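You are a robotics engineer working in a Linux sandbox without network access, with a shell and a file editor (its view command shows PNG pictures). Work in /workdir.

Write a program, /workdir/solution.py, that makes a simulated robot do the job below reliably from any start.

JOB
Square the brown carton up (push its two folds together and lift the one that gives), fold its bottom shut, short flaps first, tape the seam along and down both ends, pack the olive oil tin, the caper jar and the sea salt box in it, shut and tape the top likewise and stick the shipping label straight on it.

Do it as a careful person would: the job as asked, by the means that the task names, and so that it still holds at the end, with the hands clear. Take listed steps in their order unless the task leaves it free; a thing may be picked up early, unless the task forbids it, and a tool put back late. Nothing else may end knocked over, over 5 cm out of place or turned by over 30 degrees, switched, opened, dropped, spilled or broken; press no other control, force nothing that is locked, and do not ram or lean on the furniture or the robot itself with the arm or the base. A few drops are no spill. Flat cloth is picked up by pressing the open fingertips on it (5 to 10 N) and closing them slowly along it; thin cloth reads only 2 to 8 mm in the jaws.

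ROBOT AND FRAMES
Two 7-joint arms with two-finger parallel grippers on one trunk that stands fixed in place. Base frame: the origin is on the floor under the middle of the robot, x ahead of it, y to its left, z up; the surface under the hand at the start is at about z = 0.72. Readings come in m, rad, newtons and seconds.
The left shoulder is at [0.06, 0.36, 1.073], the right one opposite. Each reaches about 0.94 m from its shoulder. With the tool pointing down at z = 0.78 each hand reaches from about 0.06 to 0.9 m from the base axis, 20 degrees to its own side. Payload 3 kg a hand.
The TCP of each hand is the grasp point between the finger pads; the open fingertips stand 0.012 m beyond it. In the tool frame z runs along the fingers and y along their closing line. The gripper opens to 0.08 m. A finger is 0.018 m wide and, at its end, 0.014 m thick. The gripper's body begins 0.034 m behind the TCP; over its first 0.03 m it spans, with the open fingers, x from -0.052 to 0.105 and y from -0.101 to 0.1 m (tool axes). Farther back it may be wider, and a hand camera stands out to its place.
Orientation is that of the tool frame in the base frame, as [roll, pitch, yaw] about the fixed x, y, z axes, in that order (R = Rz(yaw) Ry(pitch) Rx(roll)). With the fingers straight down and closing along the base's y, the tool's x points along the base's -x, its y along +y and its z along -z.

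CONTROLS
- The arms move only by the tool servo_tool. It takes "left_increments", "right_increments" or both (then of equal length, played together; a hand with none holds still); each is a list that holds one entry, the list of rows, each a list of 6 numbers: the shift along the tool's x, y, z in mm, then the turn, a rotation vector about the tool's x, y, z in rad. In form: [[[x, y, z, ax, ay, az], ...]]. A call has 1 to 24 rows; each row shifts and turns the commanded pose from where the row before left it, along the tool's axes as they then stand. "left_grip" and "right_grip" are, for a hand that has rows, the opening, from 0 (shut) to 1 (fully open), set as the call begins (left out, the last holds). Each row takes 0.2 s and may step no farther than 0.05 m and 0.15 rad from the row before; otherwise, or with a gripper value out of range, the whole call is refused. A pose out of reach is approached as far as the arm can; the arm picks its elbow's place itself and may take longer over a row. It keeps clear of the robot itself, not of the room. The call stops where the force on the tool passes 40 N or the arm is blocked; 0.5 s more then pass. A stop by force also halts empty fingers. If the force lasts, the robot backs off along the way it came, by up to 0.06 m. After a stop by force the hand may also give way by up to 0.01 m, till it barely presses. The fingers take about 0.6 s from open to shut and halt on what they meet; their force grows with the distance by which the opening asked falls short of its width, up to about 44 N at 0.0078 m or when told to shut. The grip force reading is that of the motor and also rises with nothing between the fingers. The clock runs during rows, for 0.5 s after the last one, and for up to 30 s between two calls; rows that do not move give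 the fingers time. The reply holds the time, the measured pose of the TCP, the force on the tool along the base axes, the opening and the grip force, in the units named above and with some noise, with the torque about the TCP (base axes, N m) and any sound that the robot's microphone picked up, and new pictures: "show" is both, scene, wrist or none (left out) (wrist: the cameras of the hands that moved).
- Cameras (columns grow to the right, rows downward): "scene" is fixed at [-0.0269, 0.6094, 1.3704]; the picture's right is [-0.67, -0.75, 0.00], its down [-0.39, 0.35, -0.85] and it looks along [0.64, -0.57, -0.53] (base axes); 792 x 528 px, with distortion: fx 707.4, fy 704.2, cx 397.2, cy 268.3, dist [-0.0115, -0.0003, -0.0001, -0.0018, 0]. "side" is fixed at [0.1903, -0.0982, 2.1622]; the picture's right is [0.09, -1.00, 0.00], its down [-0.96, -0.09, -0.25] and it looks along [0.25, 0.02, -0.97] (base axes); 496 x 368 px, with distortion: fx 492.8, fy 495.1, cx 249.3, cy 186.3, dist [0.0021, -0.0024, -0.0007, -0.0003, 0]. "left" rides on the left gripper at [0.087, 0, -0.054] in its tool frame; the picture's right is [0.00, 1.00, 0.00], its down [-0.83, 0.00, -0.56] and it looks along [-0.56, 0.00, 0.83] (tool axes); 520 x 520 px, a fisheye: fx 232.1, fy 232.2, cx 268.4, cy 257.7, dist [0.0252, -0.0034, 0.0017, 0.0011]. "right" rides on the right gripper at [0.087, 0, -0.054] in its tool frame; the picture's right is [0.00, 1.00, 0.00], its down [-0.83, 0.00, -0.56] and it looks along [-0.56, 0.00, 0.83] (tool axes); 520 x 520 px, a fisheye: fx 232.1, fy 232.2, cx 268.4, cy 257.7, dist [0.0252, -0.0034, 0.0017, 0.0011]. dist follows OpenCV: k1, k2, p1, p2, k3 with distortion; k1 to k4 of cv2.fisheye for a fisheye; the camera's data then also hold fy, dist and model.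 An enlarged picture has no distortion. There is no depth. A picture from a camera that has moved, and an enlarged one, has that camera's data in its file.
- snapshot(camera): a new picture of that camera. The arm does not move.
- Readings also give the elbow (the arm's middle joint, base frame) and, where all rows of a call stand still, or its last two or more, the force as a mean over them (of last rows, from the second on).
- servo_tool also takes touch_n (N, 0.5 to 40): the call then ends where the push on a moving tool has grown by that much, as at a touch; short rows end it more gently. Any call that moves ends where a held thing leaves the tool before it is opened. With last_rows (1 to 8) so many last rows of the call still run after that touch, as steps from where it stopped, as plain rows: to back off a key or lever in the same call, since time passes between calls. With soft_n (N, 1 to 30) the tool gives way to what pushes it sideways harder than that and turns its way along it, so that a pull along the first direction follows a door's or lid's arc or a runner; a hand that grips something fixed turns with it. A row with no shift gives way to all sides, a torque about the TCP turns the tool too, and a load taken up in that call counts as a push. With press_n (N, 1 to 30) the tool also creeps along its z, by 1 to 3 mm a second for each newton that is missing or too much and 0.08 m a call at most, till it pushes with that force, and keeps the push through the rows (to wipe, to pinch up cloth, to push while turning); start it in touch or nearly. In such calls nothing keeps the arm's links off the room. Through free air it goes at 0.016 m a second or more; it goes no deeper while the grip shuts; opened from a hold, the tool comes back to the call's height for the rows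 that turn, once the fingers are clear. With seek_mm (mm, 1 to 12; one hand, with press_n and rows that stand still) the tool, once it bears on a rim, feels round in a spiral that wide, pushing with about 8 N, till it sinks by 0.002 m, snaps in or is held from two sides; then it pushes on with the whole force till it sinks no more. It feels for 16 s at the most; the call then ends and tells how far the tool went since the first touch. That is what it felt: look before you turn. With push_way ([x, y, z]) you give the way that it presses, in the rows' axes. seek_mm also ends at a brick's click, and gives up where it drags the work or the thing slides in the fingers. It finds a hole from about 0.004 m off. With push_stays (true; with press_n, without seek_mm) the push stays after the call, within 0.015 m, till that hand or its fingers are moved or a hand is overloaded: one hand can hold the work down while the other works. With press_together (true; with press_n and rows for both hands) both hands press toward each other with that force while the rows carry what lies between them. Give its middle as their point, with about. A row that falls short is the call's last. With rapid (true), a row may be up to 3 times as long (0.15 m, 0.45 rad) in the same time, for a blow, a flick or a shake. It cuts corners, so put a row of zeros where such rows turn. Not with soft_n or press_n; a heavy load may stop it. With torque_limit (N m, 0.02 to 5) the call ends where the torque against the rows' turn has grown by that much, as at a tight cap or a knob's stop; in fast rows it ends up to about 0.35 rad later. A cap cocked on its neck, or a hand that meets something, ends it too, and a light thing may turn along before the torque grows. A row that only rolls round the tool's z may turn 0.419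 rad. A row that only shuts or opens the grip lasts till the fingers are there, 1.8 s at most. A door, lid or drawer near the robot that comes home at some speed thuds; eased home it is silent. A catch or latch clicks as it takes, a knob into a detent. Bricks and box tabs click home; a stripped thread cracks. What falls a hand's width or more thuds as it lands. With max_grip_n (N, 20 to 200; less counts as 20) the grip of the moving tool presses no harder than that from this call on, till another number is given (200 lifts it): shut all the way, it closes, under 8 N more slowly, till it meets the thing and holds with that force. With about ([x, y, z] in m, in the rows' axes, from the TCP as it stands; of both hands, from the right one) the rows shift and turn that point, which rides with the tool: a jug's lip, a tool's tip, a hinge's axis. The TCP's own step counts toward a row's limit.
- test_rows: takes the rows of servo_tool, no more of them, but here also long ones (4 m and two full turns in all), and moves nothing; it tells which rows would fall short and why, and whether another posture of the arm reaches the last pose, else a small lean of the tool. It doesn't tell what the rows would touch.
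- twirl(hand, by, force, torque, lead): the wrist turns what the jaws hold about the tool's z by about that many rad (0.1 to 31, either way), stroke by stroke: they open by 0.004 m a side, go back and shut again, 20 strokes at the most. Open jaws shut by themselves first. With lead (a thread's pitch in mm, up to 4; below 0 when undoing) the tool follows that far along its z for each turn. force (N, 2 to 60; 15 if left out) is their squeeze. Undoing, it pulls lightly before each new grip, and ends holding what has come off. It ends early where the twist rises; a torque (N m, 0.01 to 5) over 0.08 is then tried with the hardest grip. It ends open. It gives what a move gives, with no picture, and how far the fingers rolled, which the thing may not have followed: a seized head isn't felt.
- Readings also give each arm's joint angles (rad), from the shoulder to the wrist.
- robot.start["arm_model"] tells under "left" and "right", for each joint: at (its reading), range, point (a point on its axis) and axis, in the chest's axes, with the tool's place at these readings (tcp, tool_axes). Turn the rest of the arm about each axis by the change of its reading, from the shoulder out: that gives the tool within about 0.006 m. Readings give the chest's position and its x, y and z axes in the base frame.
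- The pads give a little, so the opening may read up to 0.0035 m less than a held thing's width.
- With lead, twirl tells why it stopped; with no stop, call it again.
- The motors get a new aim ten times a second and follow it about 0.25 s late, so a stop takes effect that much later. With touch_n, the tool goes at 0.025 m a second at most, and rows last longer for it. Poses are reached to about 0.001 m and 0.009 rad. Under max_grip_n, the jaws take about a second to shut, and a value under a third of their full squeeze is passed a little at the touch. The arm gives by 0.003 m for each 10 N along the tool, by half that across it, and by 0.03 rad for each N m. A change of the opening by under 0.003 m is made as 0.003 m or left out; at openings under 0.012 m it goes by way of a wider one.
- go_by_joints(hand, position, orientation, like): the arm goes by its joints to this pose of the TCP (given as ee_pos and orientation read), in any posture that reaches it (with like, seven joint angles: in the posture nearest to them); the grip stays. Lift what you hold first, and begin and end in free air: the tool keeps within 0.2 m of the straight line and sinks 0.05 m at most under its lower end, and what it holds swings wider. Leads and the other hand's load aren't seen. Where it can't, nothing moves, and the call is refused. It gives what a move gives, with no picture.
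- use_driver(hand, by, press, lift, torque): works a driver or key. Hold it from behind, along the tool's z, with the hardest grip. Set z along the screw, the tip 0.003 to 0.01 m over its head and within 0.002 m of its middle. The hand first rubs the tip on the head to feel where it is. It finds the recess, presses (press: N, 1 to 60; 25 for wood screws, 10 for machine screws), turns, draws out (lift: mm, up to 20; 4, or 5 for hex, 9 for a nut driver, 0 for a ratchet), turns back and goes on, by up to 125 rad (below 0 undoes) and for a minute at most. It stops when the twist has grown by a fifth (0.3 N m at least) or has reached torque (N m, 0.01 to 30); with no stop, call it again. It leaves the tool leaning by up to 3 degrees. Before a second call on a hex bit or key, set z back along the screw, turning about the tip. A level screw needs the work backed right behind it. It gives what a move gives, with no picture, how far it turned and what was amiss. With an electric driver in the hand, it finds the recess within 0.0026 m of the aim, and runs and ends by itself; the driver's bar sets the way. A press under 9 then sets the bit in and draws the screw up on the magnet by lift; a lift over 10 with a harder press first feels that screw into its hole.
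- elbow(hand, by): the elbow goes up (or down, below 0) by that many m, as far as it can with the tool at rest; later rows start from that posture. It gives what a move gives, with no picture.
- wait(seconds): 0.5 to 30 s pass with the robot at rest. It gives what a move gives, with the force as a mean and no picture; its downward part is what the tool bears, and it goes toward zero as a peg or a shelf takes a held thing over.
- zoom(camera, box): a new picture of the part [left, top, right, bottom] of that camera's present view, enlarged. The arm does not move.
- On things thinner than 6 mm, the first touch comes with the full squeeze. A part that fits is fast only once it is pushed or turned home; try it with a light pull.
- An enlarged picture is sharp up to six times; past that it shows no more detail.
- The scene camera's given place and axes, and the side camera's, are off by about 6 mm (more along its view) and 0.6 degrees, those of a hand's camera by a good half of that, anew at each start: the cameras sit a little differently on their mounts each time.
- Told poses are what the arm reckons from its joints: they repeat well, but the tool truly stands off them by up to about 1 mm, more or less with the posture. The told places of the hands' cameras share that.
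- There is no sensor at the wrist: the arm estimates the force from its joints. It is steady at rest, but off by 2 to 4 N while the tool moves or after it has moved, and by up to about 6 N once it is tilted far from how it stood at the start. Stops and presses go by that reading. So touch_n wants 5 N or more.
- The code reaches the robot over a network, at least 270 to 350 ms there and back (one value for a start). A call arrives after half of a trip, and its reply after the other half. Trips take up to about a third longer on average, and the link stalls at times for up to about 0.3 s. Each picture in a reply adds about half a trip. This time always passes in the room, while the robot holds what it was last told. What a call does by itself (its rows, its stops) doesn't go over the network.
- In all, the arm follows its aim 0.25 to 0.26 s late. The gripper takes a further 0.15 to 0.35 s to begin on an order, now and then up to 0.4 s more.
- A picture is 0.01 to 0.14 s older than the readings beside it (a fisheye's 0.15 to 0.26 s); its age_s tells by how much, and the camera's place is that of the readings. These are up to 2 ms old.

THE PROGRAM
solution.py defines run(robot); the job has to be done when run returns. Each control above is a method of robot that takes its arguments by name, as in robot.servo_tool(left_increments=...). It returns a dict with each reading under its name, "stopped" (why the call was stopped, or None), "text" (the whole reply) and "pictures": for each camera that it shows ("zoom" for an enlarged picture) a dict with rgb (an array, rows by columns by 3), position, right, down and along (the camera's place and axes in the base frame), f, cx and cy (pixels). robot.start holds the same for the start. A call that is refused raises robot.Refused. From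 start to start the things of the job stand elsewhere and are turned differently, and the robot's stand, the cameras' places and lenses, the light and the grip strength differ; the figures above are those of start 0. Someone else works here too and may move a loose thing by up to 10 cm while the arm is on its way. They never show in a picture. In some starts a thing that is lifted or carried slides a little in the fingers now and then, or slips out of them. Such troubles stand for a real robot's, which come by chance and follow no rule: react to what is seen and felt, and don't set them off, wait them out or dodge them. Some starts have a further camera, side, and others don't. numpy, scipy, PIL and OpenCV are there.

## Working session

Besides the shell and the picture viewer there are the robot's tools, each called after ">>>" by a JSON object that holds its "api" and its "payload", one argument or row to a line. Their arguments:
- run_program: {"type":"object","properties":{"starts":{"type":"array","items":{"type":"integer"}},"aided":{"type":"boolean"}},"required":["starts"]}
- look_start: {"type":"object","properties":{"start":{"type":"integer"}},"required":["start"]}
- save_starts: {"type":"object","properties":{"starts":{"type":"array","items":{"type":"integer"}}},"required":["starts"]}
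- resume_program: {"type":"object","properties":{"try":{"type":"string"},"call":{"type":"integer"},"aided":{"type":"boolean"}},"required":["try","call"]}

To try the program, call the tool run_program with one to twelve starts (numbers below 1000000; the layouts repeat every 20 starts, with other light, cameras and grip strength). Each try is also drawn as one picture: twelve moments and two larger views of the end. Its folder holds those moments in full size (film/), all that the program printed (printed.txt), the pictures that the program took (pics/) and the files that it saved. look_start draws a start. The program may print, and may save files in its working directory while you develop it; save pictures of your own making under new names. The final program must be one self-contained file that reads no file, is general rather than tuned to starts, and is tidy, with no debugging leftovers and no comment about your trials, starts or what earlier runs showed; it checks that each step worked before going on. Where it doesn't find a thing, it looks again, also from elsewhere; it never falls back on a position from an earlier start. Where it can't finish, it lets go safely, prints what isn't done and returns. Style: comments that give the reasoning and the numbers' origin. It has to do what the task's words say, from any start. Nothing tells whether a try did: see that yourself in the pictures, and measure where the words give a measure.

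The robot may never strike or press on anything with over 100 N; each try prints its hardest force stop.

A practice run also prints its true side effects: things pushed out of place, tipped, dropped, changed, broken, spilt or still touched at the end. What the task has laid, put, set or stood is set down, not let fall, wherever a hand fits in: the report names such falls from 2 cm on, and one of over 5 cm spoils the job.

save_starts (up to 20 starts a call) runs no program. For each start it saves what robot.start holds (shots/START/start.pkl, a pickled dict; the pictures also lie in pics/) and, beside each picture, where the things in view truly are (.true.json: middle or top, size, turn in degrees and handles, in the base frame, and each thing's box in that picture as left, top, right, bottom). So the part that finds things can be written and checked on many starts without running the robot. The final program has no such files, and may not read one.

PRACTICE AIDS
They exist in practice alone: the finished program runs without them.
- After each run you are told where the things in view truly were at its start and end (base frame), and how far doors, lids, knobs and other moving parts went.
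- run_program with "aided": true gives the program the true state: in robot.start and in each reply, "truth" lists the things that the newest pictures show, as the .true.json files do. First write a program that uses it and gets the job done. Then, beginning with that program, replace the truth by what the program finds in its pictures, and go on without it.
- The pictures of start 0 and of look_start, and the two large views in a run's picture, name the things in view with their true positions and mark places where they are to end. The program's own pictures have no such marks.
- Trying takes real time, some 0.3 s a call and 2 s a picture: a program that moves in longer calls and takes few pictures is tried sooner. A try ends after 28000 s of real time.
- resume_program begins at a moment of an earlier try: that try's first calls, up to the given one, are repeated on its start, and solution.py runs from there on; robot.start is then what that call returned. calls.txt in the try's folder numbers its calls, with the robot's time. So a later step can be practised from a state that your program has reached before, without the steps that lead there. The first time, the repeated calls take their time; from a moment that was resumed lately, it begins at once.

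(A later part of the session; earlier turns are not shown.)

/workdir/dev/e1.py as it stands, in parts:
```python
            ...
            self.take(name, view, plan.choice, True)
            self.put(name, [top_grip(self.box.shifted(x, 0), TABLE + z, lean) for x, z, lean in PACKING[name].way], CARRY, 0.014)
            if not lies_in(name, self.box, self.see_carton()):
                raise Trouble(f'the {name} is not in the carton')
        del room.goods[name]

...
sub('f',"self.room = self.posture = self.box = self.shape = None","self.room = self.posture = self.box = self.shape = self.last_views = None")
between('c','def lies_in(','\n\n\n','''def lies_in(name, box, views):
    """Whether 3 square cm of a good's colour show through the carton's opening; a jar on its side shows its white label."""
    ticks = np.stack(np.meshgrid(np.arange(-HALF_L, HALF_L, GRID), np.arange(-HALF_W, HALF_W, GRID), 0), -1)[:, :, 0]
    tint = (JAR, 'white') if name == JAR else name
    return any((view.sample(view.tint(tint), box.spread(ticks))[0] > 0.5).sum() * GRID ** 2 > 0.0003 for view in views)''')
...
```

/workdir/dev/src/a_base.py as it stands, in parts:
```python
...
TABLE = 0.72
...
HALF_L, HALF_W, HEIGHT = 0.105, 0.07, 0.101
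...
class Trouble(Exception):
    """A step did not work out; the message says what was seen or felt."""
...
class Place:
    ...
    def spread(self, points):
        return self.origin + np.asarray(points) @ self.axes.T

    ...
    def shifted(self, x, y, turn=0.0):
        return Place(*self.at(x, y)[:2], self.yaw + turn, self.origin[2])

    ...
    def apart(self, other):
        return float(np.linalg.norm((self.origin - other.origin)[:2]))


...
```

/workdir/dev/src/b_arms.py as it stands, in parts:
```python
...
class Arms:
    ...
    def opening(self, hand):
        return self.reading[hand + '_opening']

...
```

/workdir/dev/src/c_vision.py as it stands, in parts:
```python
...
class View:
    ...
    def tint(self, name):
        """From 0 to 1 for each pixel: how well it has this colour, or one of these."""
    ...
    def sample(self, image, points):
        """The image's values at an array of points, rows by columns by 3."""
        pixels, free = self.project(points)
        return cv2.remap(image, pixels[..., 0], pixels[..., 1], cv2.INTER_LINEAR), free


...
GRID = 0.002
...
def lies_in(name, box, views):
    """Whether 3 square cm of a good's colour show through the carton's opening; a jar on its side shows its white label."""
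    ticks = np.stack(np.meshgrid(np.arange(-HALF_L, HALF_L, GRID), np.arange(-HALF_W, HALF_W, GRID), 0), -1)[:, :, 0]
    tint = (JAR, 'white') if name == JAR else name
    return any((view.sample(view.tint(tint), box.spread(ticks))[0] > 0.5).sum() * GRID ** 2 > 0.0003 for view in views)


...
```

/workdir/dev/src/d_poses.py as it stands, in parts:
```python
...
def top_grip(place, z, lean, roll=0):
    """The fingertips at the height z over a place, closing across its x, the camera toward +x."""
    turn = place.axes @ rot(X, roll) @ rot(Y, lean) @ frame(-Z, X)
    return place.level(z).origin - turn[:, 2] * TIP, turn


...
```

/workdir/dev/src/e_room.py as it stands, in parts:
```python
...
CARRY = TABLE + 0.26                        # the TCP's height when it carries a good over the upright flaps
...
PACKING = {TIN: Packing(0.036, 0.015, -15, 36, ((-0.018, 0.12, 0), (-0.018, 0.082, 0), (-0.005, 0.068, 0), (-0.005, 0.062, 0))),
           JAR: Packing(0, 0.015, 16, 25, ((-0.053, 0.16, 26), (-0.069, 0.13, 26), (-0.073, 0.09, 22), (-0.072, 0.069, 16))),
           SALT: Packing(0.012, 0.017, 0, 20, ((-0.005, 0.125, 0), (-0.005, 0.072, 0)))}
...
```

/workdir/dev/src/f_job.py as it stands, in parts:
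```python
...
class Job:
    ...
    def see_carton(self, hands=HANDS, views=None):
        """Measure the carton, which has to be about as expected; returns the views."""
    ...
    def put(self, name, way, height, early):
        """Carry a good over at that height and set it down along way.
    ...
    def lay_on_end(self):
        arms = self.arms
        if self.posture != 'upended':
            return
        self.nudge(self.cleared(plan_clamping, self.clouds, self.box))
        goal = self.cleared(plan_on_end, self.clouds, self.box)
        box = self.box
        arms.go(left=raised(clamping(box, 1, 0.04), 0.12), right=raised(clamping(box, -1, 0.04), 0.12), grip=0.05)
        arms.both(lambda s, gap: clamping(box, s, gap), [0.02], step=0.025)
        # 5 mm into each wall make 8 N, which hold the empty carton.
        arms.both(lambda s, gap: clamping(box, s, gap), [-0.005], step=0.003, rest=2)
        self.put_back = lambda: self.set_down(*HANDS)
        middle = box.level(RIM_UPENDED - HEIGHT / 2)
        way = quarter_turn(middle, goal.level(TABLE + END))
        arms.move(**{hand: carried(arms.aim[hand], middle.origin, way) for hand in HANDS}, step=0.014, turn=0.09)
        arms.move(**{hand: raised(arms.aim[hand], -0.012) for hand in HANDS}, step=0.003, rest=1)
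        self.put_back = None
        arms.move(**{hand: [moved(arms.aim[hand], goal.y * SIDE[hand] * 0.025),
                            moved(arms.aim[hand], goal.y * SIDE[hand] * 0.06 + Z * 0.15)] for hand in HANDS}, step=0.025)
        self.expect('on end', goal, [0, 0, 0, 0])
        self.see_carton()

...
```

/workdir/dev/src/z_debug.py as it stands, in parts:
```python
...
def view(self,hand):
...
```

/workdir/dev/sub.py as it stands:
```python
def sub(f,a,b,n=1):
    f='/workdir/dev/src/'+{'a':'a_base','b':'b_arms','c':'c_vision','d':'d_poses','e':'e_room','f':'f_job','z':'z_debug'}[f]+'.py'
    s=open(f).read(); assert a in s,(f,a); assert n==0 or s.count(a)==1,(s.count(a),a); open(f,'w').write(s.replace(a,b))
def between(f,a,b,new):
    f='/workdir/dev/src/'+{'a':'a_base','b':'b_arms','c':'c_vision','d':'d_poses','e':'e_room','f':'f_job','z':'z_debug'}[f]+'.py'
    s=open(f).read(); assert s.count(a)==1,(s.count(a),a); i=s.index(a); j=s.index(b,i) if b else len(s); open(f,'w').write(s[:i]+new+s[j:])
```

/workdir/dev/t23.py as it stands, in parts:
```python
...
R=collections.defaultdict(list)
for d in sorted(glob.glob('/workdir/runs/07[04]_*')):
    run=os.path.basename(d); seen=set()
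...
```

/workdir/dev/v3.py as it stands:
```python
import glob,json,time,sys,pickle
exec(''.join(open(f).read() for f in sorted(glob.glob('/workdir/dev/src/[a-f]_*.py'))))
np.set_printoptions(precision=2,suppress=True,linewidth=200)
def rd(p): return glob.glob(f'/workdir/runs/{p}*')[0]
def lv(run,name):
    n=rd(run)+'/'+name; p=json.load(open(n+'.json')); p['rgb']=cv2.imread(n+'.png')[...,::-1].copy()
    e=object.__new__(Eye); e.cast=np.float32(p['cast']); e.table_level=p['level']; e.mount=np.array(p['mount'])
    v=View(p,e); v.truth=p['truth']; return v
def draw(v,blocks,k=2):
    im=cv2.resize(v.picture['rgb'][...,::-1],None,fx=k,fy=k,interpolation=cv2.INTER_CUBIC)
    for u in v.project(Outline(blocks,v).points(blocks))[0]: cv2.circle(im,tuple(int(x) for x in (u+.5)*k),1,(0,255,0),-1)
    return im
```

```bash
cd /workdir/dev; cat p5.py | head -60; nproc
```

```text
exec(open("p4.py").read().split("\nif __name__")[0])
class Dry(Job):
    def __init__(s,i): s.clouds=CL; s.room,flat=room_of(i); s.expect('lying',flat,[2]); s.log=f'{i:2d} '
    def cleared(s,planner,*a):
        room=s.room; room.stuck=set()
        while True:
            plan=planner(room,*a)
            if plan.choice is None: raise Trouble(planner.__name__)
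            for n in plan.blocking:
                if not s.set_aside(n,plan.points): room.stuck.add(n); s.log+=f'[stuck {n[-3:]}]'; break
            else:
                g=min((v,k) for k,v in room.gaps(plan.points,room.solids()).items() if not(planner is plan_pick and k==a[0])) if plan.points is not None else (1,'')
                s.log+=planner.__name__[5:8]+(fp(plan.choice) if planner in(plan_squaring,plan_labelling,plan_pick) else '')+(f'<{g[1][-4:]}{g[0]*1000:.0f}>' if g[0]<0.01 else '')+' '
                return plan.choice
    def set_aside(s,n,needed):
        grip=plan_pick(s.room,n,s.carton_solid(),False).choice
        spot=grip and plan_parking(s.room,n,grip,s.carton_solid(),needed,s.wanted,s.top).choice
        if spot: s.log+=f'[{n[-3:]}>{fp(spot)}]'; s.room.goods[n]=spot
        return spot
    def run(s):
        room=s.room; b=plan_bottom(room,CL); s.station=b.choice
        t=plan_top(room,CL); s.top=t.choice; s.wanted=np.vstack([b.points,t.points,plan_short_flaps(room,CL,s.station).points,plan_clamping(room,CL,s.station).points])
        g=s.cleared(plan_squaring,CL,s.box)
        if g.apart(s.box)>.001 or abs(g.yaw-s.box.yaw)>1: s.cleared(plan_sliding,s.box,g)
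        s.expect('lying',g.shifted(0,-SQUARE_DRIFT),[59])
        s.expect('upended',s.cleared(plan_short_flaps,CL,s.station),[0]*5)
        s.expect('upended',s.cleared(plan_bottom,CL),[0,90,90,90,90])
        s.expect('upended',s.cleared(plan_clamping,CL,s.box),[0,90,90,90,90])
        s.expect('on end',s.cleared(plan_on_end,CL,s.box),[0]*4)
        s.top=s.cleared(plan_top,CL)
        for n in GOODS:
            if crowding(room,n,room.goods[n],s.top)>8 and not s.set_aside(n,sweep(CL.top,s.top)()): s.log+='(later '+n[-3:]+')'
        s.expect('upright',s.top,[0,0,-77,0,-77]); s.carton_solid=lambda:open_carton(s.top)
        for n in GOODS:
            if plan_pick(room,n,s.carton_solid(),True).choice is None:
                if not s.set_aside(n,dots(s.carton_blocks())): raise Trouble('no pick '+n)
            s.cleared(plan_pick,n,s.carton_solid(),True); del room.goods[n]
        s.cleared(plan_labelling,CL,s.box)
if __name__=='__main__':
  for i in map(int,sys.argv[1:]):
    d=Dry(i); t=time.time()
    try: d.run()
    except Trouble as e: d.log+='FAIL '+str(e)
    print(d.log,'%.0fs'%(time.time()-t),flush=True)
2
```

```bash
cd /workdir/dev; sed -i "s/07\[04\]_\*/074_*/" t23.py; python3 t23.py | sed 's/np.float64//g'; (OMP_NUM_THREADS=1 python3 p5.py 0 1 2 3 4 5 6 7 8 9 > /tmp/p1.txt 2>&1 & OMP_NUM_THREADS=1 python3 p5.py 10 11 12 13 14 15 16 17 18 19 > /tmp/p2.txt 2>&1; wait); cat /tmp/p1.txt /tmp/p2.txt | sed 's/sho //; s/bot //; s/cla //; s/on_ //; s/top //; s/sli //' | cut -c1-260
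```

```text
('olive oil tin', False) 13 [((0.0), '744'), ((0.0), '747'), ((0.0), '748'), ((0.0), '748'), ((0.0), '748'), ((0.0), '749')]
('caper jar', False) 34 [((0.0), '748'), ((0.0), '748'), ((0.0), '748'), ((0.0), '748'), ((0.0), '749'), ((0.0), '749')]
('sea salt box', False) 63 [((0.0), '748'), ((0.0), '748'), ((0.0), '748'), ((0.0), '749'), ((0.0), '749'), ((0.0), '749')]
('olive oil tin', True) 21 [((50.5), '747'), ((50.7), '747'), ((51.0), '749'), ((51.1), '7415'), ((51.1), '743'), ((51.2), '744')]
('caper jar', True) 29 [((0.0), '7415'), ((0.1), '7415'), ((0.1), '7415'), ((0.2), '7415'), ((0.3), '7415'), ((0.4), '7415')]
('sea salt box', True) 8 [((30.4), '747'), ((31.7), '742'), ((31.8), '744'), ((32.7), '743'), ((32.8), '748'), ((34.4), '740')]
 0 squ(470,-40,-16)< tin10> pic(180, -15, 0) pic(30, 16, 0) pic(180, 0, 0) lab(460,-133,42)  10s
 1 [tin>(389,143,225)]squ(463,-88,-12) pic(0, -15, 0) pic(75, 16, 0) pic(180, 0, 0) lab(486,-259,13)  18s
 2 squ(453,-45,-2) [box>(795,243,65)]pic(0, -15, 0) pic(30, 16, 0) pic(0, 0, 0) lab(491,-173,37)  9s
 3 [jar>(599,46,0)]squ(481,-207,-18) [box>(764,46,-100)][jar>(644,46,0)]pic(180, -15, 0) pic(75, 16, 0) pic(180, 0, 0) lab(524,-311,25)  19s
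 4 squ(476,-33,-15)< tin9> pic(0, -15, 0) pic(60, 16, 0) pic(180, 0, 0) lab(516,-210,46)  16s
 5 squ(472,-112,-10) pic(180, -15, 0) pic(30, 16, 0) pic(0, 0, 0) lab(528,-271,42)  6s
 6 [jar>(695,95,0)]squ(490,-19,-20)< tin10> pic(180, -15, 0) pic(75, 16, 0) pic(0, 0, 0) lab(452,-138,43)  15s
 7 [jar>(542,112,-45)]squ(437,-157,-15)< tin10> pic(180, -15, 0) pic(120, 16, 0) pic(180, 0, 0) lab(493,-284,31)  14s
 8 [jar>(724,137,-90)]squ(449,-5,-18)< box10> top<abel6> pic(0, -15, 0) pic(165, 16, 0) pic(0, 0, -15) lab(420,-144,48)  18s
 9 [jar>(375,-32,-90)]squ(470,-225,-20) [jar>(360,13,-90)]pic(180, -15, 0) pic(180, 16, 0) pic(180, 0, 0) lab(527,-354,27)  15s
10 [tin>(664,204,-119)][box>(754,129,-108)]squ(413,21,-7)<roll7> pic(180, -15, 0) pic(165, 16, 0) pic(180, 0, 0) lab(410,-201,7)  28s
11 squ(433,-168,-11)< tin10> pic(0, -15, 0) pic(75, 16, 0) pic(0, 0, 0) lab(493,-284,31)  10s
12 [tin>(760,191,-97)]squ(422,-34,-5) pic(0, -15, 0) pic(75, 16, 0) pic(0, 0, 0)<lids8> lab(541,-183,53)  19s
13 squ(448,-118,-6) pic(180, -15, 0)< box8> pic(165, 16, 0) pic(180, 0, 0) lab(472,-259,16)  9s
14 squ(473,-71,-10)<roll8> top<eder6> pic(180, -15, 0)< jar5> pic(75, 16, 0) pic(180, 0, 0) lab(502,-231,19)  15s
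15 squ(521,-103,-15) [box>(629,10,68)]pic(180, -15, 0) pic(75, 16, 0) pic(0, 0, 0) lab(485,4,4)  6s
16 squ(478,-262,-26)< jar7> top<eder6> pic(0, -15, 0) pic(165, 16, 0) pic(180, 0, 0) lab(475,-298,33)  7s
17 [jar>(512,100,0)]squ(490,-143,-23) pic(0, -15, 0) pic(75, 16, 0) pic(180, 0, 0) lab(508,-296,27)  14s
18 squ(418,-111,-12)< tin4> top<eder6> pic(0, -15, 0) pic(105, 16, 0) pic(180, 0, 15)<eder8> lab(483,-239,35)  11s
19 [tin>(428,145,211)]squ(487,-98,-8) pic(180, -15, 0) pic(30, 16, 0) pic(0, 0, 0) lab(531,-275,22)  13s
```

```bash
cd /workdir/dev; cat > e2.py <<'E'
from sub import *
between('c','def lies_in(','\n\n\n','''def lies_in(name, box, views):
    """Whether 3 square cm of a good's colour show through the carton's opening."""
    ticks = np.stack(np.meshgrid(np.arange(-HALF_L, HALF_L, GRID), np.arange(-HALF_W, HALF_W, GRID), 0), -1)[:, :, 0]
    return any((view.sample(view.tint(name), box.spread(ticks))[0] > 0.5).sum() * GRID ** 2 > 0.0003 for view in views)''')
sub('f','''            self.put(name, [top_grip(self.box.shifted(x, 0), TABLE + z, lean) for x, z, lean in PACKING[name].way], CARRY, 0.014)
            if not lies_in(name, self.box, self.see_carton()):
                raise Trouble(f'the {name} is not in the carton')
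''','''            box = self.box
            self.put(name, [top_grip(box.shifted(x, 0), TABLE + z, lean) for x, z, lean in PACKING[name].way], CARRY, 0.014)
            # A wall may hide it, but it was held down to the floor, so it is in there unless the carton was elsewhere.
            views = self.see_carton()
            if self.box.apart(box) > 0.02 and not lies_in(name, self.box, views):
                raise Trouble(f'the {name} is not in the carton')
''')
E
python3 e2.py; ./B
```

```text
(no output)
```

>>> {"api": "run_program", "payload": {
  "starts": [2,4,8,10,11,12,14,15,16,17,18,19],
  "aided": true
}}

```text
start 2: the program ran to its end; ended at 467 s after 219 calls; force stops 0; side effects: order right is still touched; order back bottom is still touched; order front bottom is still touched; picture: runs/076_start2/film.png
truly, at the start (base frame, m): brown carton middle [0.532, -0.028, 0.722], turned -72.0 degrees; olive oil tin middle [0.485, 0.247, 0.74], turned 9.0 degrees; brown carton inside top [0.49, -0.042, 0.793], turned -72.0 degrees; caper jar middle [0.587, 0.157, 0.753], turned -26.0 degrees; sea salt box middle [0.831, 0.198, 0.74], turned 160.0 degrees; shipping label middle [0.747, 0.074, 0.795], turned -87.0 degrees; brown carton back wall middle [0.575, -0.161, 0.731], turned to 178.0 degrees (shut 90.0, open 0.0); brown carton back top flap middle [0.657, -0.135, 0.731], turned to 0.0 degrees (shut 90.0, open 0.0); brown carton right wall middle [0.586, -0.195, 0.724], turned to 2.0 degrees (shut 90.0, open 0.0); brown carton right top flap middle [0.664, -0.17, 0.724], turned to -0.0 degrees (shut 90.0, open 0.0); brown carton back bottom flap middle [0.493, -0.188, 0.731], turned to 0.0 degrees (shut 90.0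, open 0.0); brown carton right bottom flap middle [0.507, -0.22, 0.724], turned to -0.0 degrees (shut 90.0, open 0.0); brown carton front top flap middle [0.614, -0.002, 0.722], turned to 0.0 degrees (shut 90.0, open 0.0); brown carton left wall middle [0.521, 0.005, 0.728], turned to 2.0 degrees (shut 90.0, open 0.0); brown carton left top flap middle [0.6, 0.031, 0.728], turned to 0.0 degrees (shut 90.0, open 0.0); brown carton front bottom flap middle [0.45, -0.054, 0.722], turned to 0.0 degrees (shut 90.0, open 0.0)
truly, at the end (base frame, m): brown carton middle [0.272, -0.145, 0.769], turned -180.0 degrees; olive oil tin middle [0.485, 0.247, 0.74], turned 9.0 degrees; brown carton inside top [0.242, -0.217, 0.802], turned -180.0 degrees; caper jar middle [0.587, 0.157, 0.753], turned -26.0 degrees; sea salt box middle [0.831, 0.198, 0.74], turned 160.0 degrees; shipping label middle [0.747, 0.074, 0.795], turned -87.0 degrees; brown carton left wall middle [0.35, -0.217, 0.841], turned to 89.7 degrees (shut 90.0, open 0.0); red tape gun middle [0.632, -0.369, 0.749], turned 12.0 degrees; brown carton left bottom flap middle [0.291, -0.217, 0.853], turned to 86.4 degrees (shut 90.0, open 0.0); brown carton left top flap middle [0.406, -0.217, 0.78], turned to 0.1 degrees (shut 90.0, open 0.0); carton leaflet middle [0.957, -0.23, 0.853], turned -89.0 degrees
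truly, parts that move: brown carton back wall turns from 90 (shut) to 0 (open) degrees: 178 at the start, 81 to 178 on the way, 90.3 at the end; brown carton back top flap turns from 90 (shut) to 0 (open) degrees: 0 at the start, -2 to 2.7 on the way, 1.1 at the end; brown carton right wall turns from 90 (shut) to 0 (open) degrees: 2 at the start, 2 to 99 on the way, 89.7 at the end; brown carton right top flap turns from 90 (shut) to 0 (open) degrees: -0 at the start, -0 to -0 on the way, -0 at the end; brown carton back bottom flap turns from 90 (shut) to 0 (open) degrees: 0 at the start, -1.3 to 90.2 on the way, 47.3 at the end; brown carton right bottom flap turns from 90 (shut) to 0 (open) degrees: -0 at the start, -0 to 142.7 on the way, 86.7 at the end; brown carton front top flap turns from 90 (shut) to 0 (open) degrees: 0 at the start, -0.8 to 4.7 on the way, -0.4 at the end; brown carton left wall turns from 90 (shut) to 0 (open) degrees: 2 at the start, 2 to 99 on the way, 89.7 at the end

start 4: the program ran to its end; ended at 662 s after 290 calls; force stops 1, the hardest at 46 N; side effects: order gun is still touched; picture: runs/076_start4/film.png
truly, at the start (base frame, m): brown carton middle [0.552, -0.034, 0.722], turned -95.0 degrees; olive oil tin middle [0.421, 0.143, 0.74], turned -178.0 degrees; brown carton inside top [0.508, -0.03, 0.793], turned -95.0 degrees; caper jar middle [0.358, 0.236, 0.753], turned 135.0 degrees; sea salt box middle [0.583, 0.157, 0.74], turned -43.0 degrees; shipping label middle [0.704, 0.076, 0.795], turned -69.0 degrees; green lid middle [0.463, 0.365, 0.732], turned -90.0 degrees; blue lid middle [0.548, 0.365, 0.732], turned -90.0 degrees; black lid middle [0.378, 0.365, 0.732], turned -90.0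 degrees; yellow stopper middle [0.633, 0.365, 0.733], turned -90.0 degrees; oregano pot middle [0.463, 0.44, 0.743], turned -90.0 degrees; salt pot middle [0.548, 0.44, 0.743], turned -90.0 degrees; brown carton back top flap middle [0.626, -0.181, 0.731], turned to 0.0 degrees (shut 90.0, open 0.0); oil cruet middle [0.633, 0.44, 0.767], turned -90.0 degrees; brown carton back wall middle [0.54, -0.173, 0.731], turned to 178.0 degrees (shut 90.0, open 0.0); pepper pot middle [0.378, 0.44, 0.743], turned -90.0 degrees
truly, at the end (base frame, m): brown carton middle [0.395, -0.069, 0.841], turned -146.0 degrees; olive oil tin middle [0.421, 0.143, 0.74], turned -178.0 degrees; brown carton inside top [0.436, -0.128, 0.886], turned -146.0 degrees; caper jar middle [0.358, 0.236, 0.753], turned 135.0 degrees; sea salt box middle [0.583, 0.157, 0.74], turned -43.0 degrees; shipping label middle [0.704, 0.076, 0.795], turned -69.0 degrees; red tape gun middle [0.274, -0.252, 0.998], turned 40.0 degrees; brown carton front bottom flap middle [0.415, -0.098, 0.892], turned to 90.3 degrees (shut 90.0, open 0.0); brown carton right bottom flap middle [0.375, -0.171, 0.888], turned to 90.0 degrees (shut 90.0, open 0.0); brown carton left bottom flap middle [0.491, -0.089, 0.888], turned to 90.0 degrees (shut 90.0, open 0.0); brown carton back bottom flap middle [0.451, -0.162, 0.892], turned to 90.3 degrees (shut 90.0, open 0.0); brown carton right wall middle [0.345, -0.19, 0.841], turned to 87.3 degrees (shut 90.0, open 0.0); brown carton left wall middle [0.521, -0.07, 0.841], turned to 87.3 degrees (shut 90.0, open 0.0); brown carton back wall middle [0.471, -0.191, 0.841], turned to 92.7 degrees (shut 90.0, open 0.0); brown carton front top flap middle [0.395, -0.069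, 0.755], turned to -0.1 degrees (shut 90.0, open 0.0); brown carton left top flap middle [0.521, -0.07, 0.759], turned to 0.0 degrees (shut 90.0, open 0.0)
truly, parts that move: brown carton back top flap turns from 90 (shut) to 0 (open) degrees: 0 at the start, -1.8 to 2 on the way, 1.9 at the end; brown carton back wall turns from 90 (shut) to 0 (open) degrees: 178 at the start, 81 to 178 on the way, 92.7 at the end; brown carton left bottom flap turns from 90 (shut) to 0 (open) degrees: 0 at the start, 0 to 145.9 on the way, 90 at the end; brown carton front bottom flap turns from 90 (shut) to 0 (open) degrees: 0 at the start, -0.3 to 90.3 on the way, 90.3 at the end; brown carton left wall turns from 90 (shut) to 0 (open) degrees: 2 at the start, 2 to 99 on the way, 87.3 at the end; brown carton back bottom flap turns from 90 (shut) to 0 (open) degrees: 0 at the start, -1.4 to 90.4 on the way, 90.3 at the end; brown carton left top flap turns from 90 (shut) to 0 (open) degrees: 0 at the start, 0 to 0 on the way, 0 at the end; brown carton front top flap turns from 90 (shut) to 0 (open) degrees: 0 at the start, -0.1 to 4.5 on the way, -0.1 at the end

start 8: the program ran to its end; ended at 1254 s after 525 calls; force stops 3, the hardest at 52 N; side effects: none; picture: runs/076_start8/film.png
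truly, at the start (base frame, m): brown carton middle [0.481, -0.05, 0.722], turned -98.0 degrees; olive oil tin middle [0.334, 0.145, 0.74], turned -129.0 degrees; brown carton inside top [0.437, -0.044, 0.793], turned -98.0 degrees; caper jar middle [0.472, 0.142, 0.753], turned -36.0 degrees; sea salt box middle [0.615, 0.115, 0.74], turned 12.0 degrees; shipping label middle [0.656, -0.008, 0.795], turned -108.0 degrees; oil cruet middle [0.583, 0.34, 0.767], turned -90.0 degrees; yellow stopper middle [0.583, 0.265, 0.733], turned -90.0 degrees; salt pot middle [0.498, 0.34, 0.743], turned -90.0 degrees; blue lid middle [0.498, 0.265, 0.732], turned -90.0 degrees; oregano pot middle [0.413, 0.34, 0.743], turned -90.0 degrees; brown carton back wall middle [0.461, -0.188, 0.731], turned to 178.0 degrees (shut 90.0, open 0.0); green lid middle [0.413, 0.265, 0.732], turned -90.0 degrees; brown carton back top flap middle [0.547, -0.2, 0.731], turned to 0.0 degrees (shut 90.0, open 0.0); tray leaflet middle [0.807, 0.43, 0.853], turned -90.0 degrees; brown carton right wall middle [0.456, -0.223, 0.724], turned to 2.0 degrees (shut 90.0, open 0.0)
truly, at the end (base frame, m): brown carton middle [0.24, -0.239, 0.772], turned 63.0 degrees; olive oil tin middle [0.317, -0.244, 0.747], turned 65.0 degrees; brown carton inside top [0.304, -0.272, 0.728], turned 63.0 degrees; caper jar middle [0.271, -0.334, 0.76], turned -51.0 degrees; sea salt box middle [0.303, -0.261, 0.787], turned 64.0 degrees; shipping label middle [0.656, -0.008, 0.795], turned -108.0 degrees; brown carton front top flap middle [0.255, -0.247, 0.855], turned to 27.8 degrees (shut 90.0, open 0.0); brown carton right top flap middle [0.336, -0.208, 0.822], turned to 84.8 degrees (shut 90.0, open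 0.0); brown carton left top flap middle [0.271, -0.335, 0.823], turned to 84.1 degrees (shut 90.0, open 0.0); brown carton back top flap middle [0.351, -0.295, 0.853], turned to 31.8 degrees (shut 90.0, open 0.0); brown carton right wall middle [0.353, -0.176, 0.772], turned to 89.7 degrees (shut 90.0, open 0.0); brown carton left wall middle [0.255, -0.367, 0.772], turned to 89.7 degrees (shut 90.0, open 0.0); brown carton front bottom flap middle [0.272, -0.255, 0.722], turned to 90.0 degrees (shut 90.0, open 0.0); brown carton back wall middle [0.368, -0.304, 0.772], turned to 90.3 degrees (shut 90.0, open 0.0); brown carton right bottom flap middle [0.336, -0.208, 0.725], turned to 89.7 degrees (shut 90.0, open 0.0); brown carton left bottom flap middle [0.271, -0.335, 0.725], turned to 89.7 degrees (shut 90.0, open 0.0)
truly, parts that move: brown carton back wall turns from 90 (shut) to 0 (open) degrees: 178 at the start, 81.7 to 178 on the way, 90.3 at the end; brown carton back top flap turns from 90 (shut) to 0 (open) degrees: 0 at the start, -138.8 to 90.3 on the way, 31.8 at the end; brown carton right wall turns from 90 (shut) to 0 (open) degrees: 2 at the start, 2 to 98.3 on the way, 89.7 at the end; brown carton left bottom flap turns from 90 (shut) to 0 (open) degrees: 0 at the start, 0 to 146.2 on the way, 89.7 at the end; brown carton front bottom flap turns from 90 (shut) to 0 (open) degrees: 0 at the start, -0.3 to 90.3 on the way, 90 at the end; brown carton left wall turns from 90 (shut) to 0 (open) degrees: 2 at the start, 2 to 98.3 on the way, 89.7 at the end; brown carton back bottom flap turns from 90 (shut) to 0 (open) degrees: 0 at the start, -1.5 to 90.3 on the way, 90 at the end; brown carton left top flap turns from 90 (shut) to 0 (open)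 degrees: 0 at the start, -2.4 to 106.1 on the way, 84.1 at the end

start 10: the program ran to its end; ended at 1062 s after 420 calls; force stops 2, the hardest at 94 N; side effects: none; picture: runs/076_start10/film.png
truly, at the start (base frame, m): brown carton middle [0.37, -0.022, 0.722], turned -97.0 degrees; olive oil tin middle [0.323, 0.198, 0.74], turned -58.0 degrees; brown carton inside top [0.325, -0.017, 0.793], turned -97.0 degrees; caper jar middle [0.515, 0.251, 0.753], turned 34.0 degrees; sea salt box middle [0.532, 0.127, 0.74], turned 140.0 degrees; shipping label middle [0.607, -0.014, 0.795], turned -85.0 degrees; yellow stopper middle [0.583, 0.365, 0.733], turned -90.0 degrees; oil cruet middle [0.583, 0.44, 0.767], turned -90.0 degrees; blue lid middle [0.498, 0.365, 0.732], turned -90.0 degrees; salt pot middle [0.498, 0.44, 0.743], turned -90.0 degrees; green lid middle [0.413, 0.365, 0.732], turned -90.0 degrees; oregano pot middle [0.413, 0.44, 0.743], turned -90.0 degrees; tray leaflet middle [0.807, 0.53, 0.853], turned -90.0 degrees; brown carton back top flap middle [0.438, -0.172, 0.731], turned to 0.0 degrees (shut 90.0, open 0.0); label feeder middle [0.633, -0.012, 0.757], turned -85.0 degrees; brown carton right top flap middle [0.43, -0.206, 0.724], turned to -0.0 degrees (shut 90.0, open 0.0)
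truly, at the end (base frame, m): brown carton middle [0.285, -0.171, 0.772], turned 56.0 degrees; olive oil tin middle [0.356, -0.189, 0.746], turned -127.0 degrees; brown carton inside top [0.345, -0.212, 0.728], turned 56.0 degrees; caper jar middle [0.309, -0.269, 0.76], turned 13.0 degrees; sea salt box middle [0.348, -0.203, 0.786], turned 53.0 degrees; shipping label middle [0.607, -0.014, 0.795], turned -85.0 degrees; red tape gun middle [0.458, -0.382, 0.749], turned 24.0 degrees; brown carton back top flap middle [0.403, -0.25, 0.859], turned to 4.0 degrees (shut 90.0, open 0.0); brown carton left top flap middle [0.303, -0.272, 0.834], turned to 65.4 degrees (shut 90.0, open 0.0); brown carton back wall middle [0.405, -0.251, 0.772], turned to 90.6 degrees (shut 90.0, open 0.0); brown carton left wall middle [0.285, -0.299, 0.772], turned to 89.4 degrees (shut 90.0, open 0.0); brown carton left bottom flap middle [0.305, -0.27, 0.725], turned to 89.7 degrees (shut 90.0, open 0.0); brown carton back bottom flap middle [0.375, -0.231, 0.722], turned to 90.0 degrees (shut 90.0, open 0.0); brown carton right top flap middle [0.389, -0.147, 0.84], turned to 54.9 degrees (shut 90.0, open 0.0); brown carton front top flap middle [0.288, -0.173, 0.859], turned to 5.6 degrees (shut 90.0, open 0.0); brown carton front bottom flap middle [0.315, -0.191, 0.722], turned to 90.0 degrees (shut 90.0, open 0.0)
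truly, parts that move: brown carton back top flap turns from 90 (shut) to 0 (open) degrees: 0 at the start, -137.5 to 90.1 on the way, 4 at the end; brown carton right top flap turns from 90 (shut) to 0 (open) degrees: -0 at the start, -3.9 to 95.5 on the way, 54.9 at the end; brown carton left bottom flap turns from 90 (shut) to 0 (open) degrees: 0 at the start, 0 to 146.5 on the way, 89.7 at the end; brown carton front bottom flap turns from 90 (shut) to 0 (open) degrees: 0 at the start, -0.3 to 90.3 on the way, 90 at the end; brown carton left wall turns from 90 (shut) to 0 (open) degrees: 2 at the start, 2 to 98.5 on the way, 89.4 at the end; brown carton back bottom flap turns from 90 (shut) to 0 (open) degrees: 0 at the start, -1.3 to 90.4 on the way, 90 at the end; brown carton left top flap turns from 90 (shut) to 0 (open) degrees: 0 at the start, -1.9 to 106.3 on the way, 65.4 at the end; brown carton back wall turns from 90 (shut) to 0 (open) degrees: 178 at the start, 81.5 to 178 on the way, 90.6 at the end

start 11: the program ran to its end; ended at 723 s after 309 calls; force stops 0; side effects: none; picture: runs/076_start11/film.png
truly, at the start (base frame, m): brown carton middle [0.539, -0.195, 0.722], turned -81.0 degrees; olive oil tin middle [0.415, 0.056, 0.74], turned 41.0 degrees; brown carton inside top [0.494, -0.202, 0.793], turned -81.0 degrees; caper jar middle [0.682, 0.094, 0.753], turned -97.0 degrees; sea salt box middle [0.558, 0.041, 0.74], turned -124.0 degrees; shipping label middle [0.715, -0.05, 0.795], turned -101.0 degrees; brown carton back wall middle [0.56, -0.334, 0.731], turned to 178.0 degrees (shut 90.0, open 0.0); brown carton right wall middle [0.565, -0.369, 0.724], turned to 2.0 degrees (shut 90.0, open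 0.0); red tape gun middle [0.553, -0.511, 0.749], turned 8.0 degrees; brown carton right bottom flap middle [0.484, -0.381, 0.724], turned to -0.0 degrees (shut 90.0, open 0.0); brown carton back bottom flap middle [0.474, -0.347, 0.731], turned to 0.0 degrees (shut 90.0, open 0.0); brown carton right top flap middle [0.647, -0.356, 0.724], turned to -0.0 degrees (shut 90.0, open 0.0); brown carton back top flap middle [0.645, -0.321, 0.731], turned to 0.0 degrees (shut 90.0, open 0.0); blue lid middle [0.548, 0.215, 0.732], turned -90.0 degrees; green lid middle [0.463, 0.215, 0.732], turned -90.0 degrees; salt pot middle [0.548, 0.29, 0.743], turned -90.0 degrees
truly, at the end (base frame, m): brown carton middle [0.371, -0.141, 0.841], turned 167.0 degrees; olive oil tin middle [0.415, 0.056, 0.74], turned 41.0 degrees; brown carton inside top [0.354, -0.211, 0.886], turned 167.0 degrees; caper jar middle [0.682, 0.094, 0.753], turned -97.0 degrees; sea salt box middle [0.558, 0.041, 0.74], turned -124.0 degrees; shipping label middle [0.715, -0.05, 0.795], turned -101.0 degrees; brown carton back bottom flap middle [0.327, -0.3, 0.921], turned to -35.4 degrees (shut 90.0, open 0.0); brown carton front bottom flap middle [0.364, -0.169, 0.914], turned to 53.1 degrees (shut 90.0, open 0.0); brown carton left bottom flap middle [0.421, -0.225, 0.889], turned to 88.7 degrees (shut 90.0, open 0.0); brown carton right bottom flap middle [0.282, -0.196, 0.889], turned to 88.4 degrees (shut 90.0, open 0.0); brown carton back wall middle [0.332, -0.279, 0.841], turned to 92.8 degrees (shut 90.0, open 0.0); brown carton left wall middle [0.455, -0.234, 0.841], turned to 87.2 degrees (shut 90.0, open 0.0); brown carton right wall middle [0.247, -0.186, 0.841], turned to 87.2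 degrees (shut 90.0, open 0.0); brown carton front top flap middle [0.37, -0.142, 0.755], turned to 1.4 degrees (shut 90.0, open 0.0); brown carton back top flap middle [0.332, -0.279, 0.755], turned to 0.0 degrees (shut 90.0, open 0.0); brown carton left top flap middle [0.455, -0.234, 0.759], turned to 0.0 degrees (shut 90.0, open 0.0)
truly, parts that move: brown carton back wall turns from 90 (shut) to 0 (open) degrees: 178 at the start, 81.3 to 178 on the way, 92.8 at the end; brown carton right wall turns from 90 (shut) to 0 (open) degrees: 2 at the start, 2 to 98.7 on the way, 87.2 at the end; brown carton right bottom flap turns from 90 (shut) to 0 (open) degrees: -0 at the start, -0 to 146.1 on the way, 88.4 at the end; brown carton back bottom flap turns from 90 (shut) to 0 (open) degrees: 0 at the start, -79.4 to 90.1 on the way, -35.4 at the end; brown carton right top flap turns from 90 (shut) to 0 (open) degrees: -0 at the start, -0 to -0 on the way, 0 at the end; brown carton back top flap turns from 90 (shut) to 0 (open) degrees: 0 at the start, -4.9 to 1.6 on the way, 0 at the end; brown carton front top flap turns from 90 (shut) to 0 (open) degrees: 0 at the start, -1 to 14.3 on the way, 1.4 at the end; brown carton left top flap turns from 90 (shut) to 0 (open) degrees: 0 at the start, 0 to 0 on the way, 0 at the end

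start 12: the program ran to its end; ended at 487 s after 222 calls; force stops 0; side effects: none; picture: runs/076_start12/film.png
truly, at the start (base frame, m): brown carton middle [0.407, -0.107, 0.722], turned -105.0 degrees; olive oil tin middle [0.447, 0.099, 0.74], turned -6.0 degrees; brown carton inside top [0.364, -0.096, 0.793], turned -105.0 degrees; caper jar middle [0.635, 0.132, 0.753], turned -163.0 degrees; sea salt box middle [0.415, 0.229, 0.74], turned 17.0 degrees; shipping label middle [0.612, 0.018, 0.795], turned -97.0 degrees; brown carton left top flap middle [0.496, -0.095, 0.728], turned to 0.0 degrees (shut 90.0, open 0.0); brown carton front top flap middle [0.491, -0.13, 0.722], turned to 0.0 degrees (shut 90.0, open 0.0); oil cruet middle [0.583, 0.39, 0.767], turned -90.0 degrees; yellow stopper middle [0.583, 0.315, 0.733], turned -90.0 degrees; blue lid middle [0.498, 0.315, 0.732], turned -90.0 degrees; brown carton back top flap middle [0.454, -0.265, 0.731], turned to 0.0 degrees (shut 90.0, open 0.0); salt pot middle [0.498, 0.39, 0.743], turned -90.0 degrees; brown carton left wall middle [0.417, -0.073, 0.728], turned to 2.0 degrees (shut 90.0, open 0.0); label feeder middle [0.638, 0.015, 0.757], turned -97.0 degrees; green lid middle [0.413, 0.315, 0.732], turned -90.0 degrees
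truly, at the end (base frame, m): brown carton middle [0.285, -0.251, 0.841], turned 174.0 degrees; olive oil tin middle [0.76, 0.192, 0.74], turned -99.0 degrees; brown carton inside top [0.277, -0.322, 0.886], turned 174.0 degrees; caper jar middle [0.635, 0.132, 0.753], turned -163.0 degrees; sea salt box middle [0.415, 0.229, 0.74], turned 17.0 degrees; shipping label middle [0.612, 0.018, 0.795], turned -97.0 degrees; brown carton front bottom flap middle [0.282, -0.278, 0.914], turned to 51.9 degrees (shut 90.0, open 0.0); brown carton right bottom flap middle [0.206, -0.314, 0.89], turned to 86.9 degrees (shut 90.0, open 0.0); brown carton back bottom flap middle [0.271, -0.367, 0.916], turned to 48.9 degrees (shut 90.0, open 0.0); brown carton left bottom flap middle [0.347, -0.329, 0.89], turned to 87.1 degrees (shut 90.0, open 0.0); brown carton right wall middle [0.17, -0.31, 0.841], turned to 89.6 degrees (shut 90.0, open 0.0); brown carton back wall middle [0.269, -0.393, 0.841], turned to 90.4 degrees (shut 90.0, open 0.0); brown carton left wall middle [0.383, -0.334, 0.841], turned to 89.6 degrees (shut 90.0, open 0.0); brown carton right top flap middle [0.171, -0.31, 0.759], turned to 1.5 degrees (shut 90.0, open 0.0); brown carton front top flap middle [0.285, -0.251, 0.755], turned to 0.7 degrees (shut 90.0, open 0.0); brown carton back top flap middle [0.269, -0.393, 0.755], turned to 1.2 degrees (shut 90.0, open 0.0)
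truly, parts that move: brown carton left top flap turns from 90 (shut) to 0 (open) degrees: 0 at the start, 0 to 0 on the way, 0 at the end; brown carton front top flap turns from 90 (shut) to 0 (open) degrees: 0 at the start, 0 to 4.6 on the way, 0.7 at the end; brown carton back top flap turns from 90 (shut) to 0 (open) degrees: 0 at the start, -1.9 to 1.5 on the way, 1.2 at the end; brown carton left wall turns from 90 (shut) to 0 (open) degrees: 2 at the start, 2 to 99.1 on the way, 89.6 at the end; brown carton back wall turns from 90 (shut) to 0 (open) degrees: 178 at the start, 80.9 to 178 on the way, 90.4 at the end; brown carton back bottom flap turns from 90 (shut) to 0 (open) degrees: 0 at the start, -1.3 to 90.1 on the way, 48.9 at the end; brown carton front bottom flap turns from 90 (shut) to 0 (open) degrees: 0 at the start, -0.4 to 90.4 on the way, 51.9 at the end; brown carton left bottom flap turns from 90 (shut) to 0 (open) degrees: 0 at the start, 0 to 145.8 on the way, 87.1 at the end

start 14: the program ran to its end; ended at 562 s after 242 calls; force stops 0; side effects: none; picture: runs/076_start14/film.png
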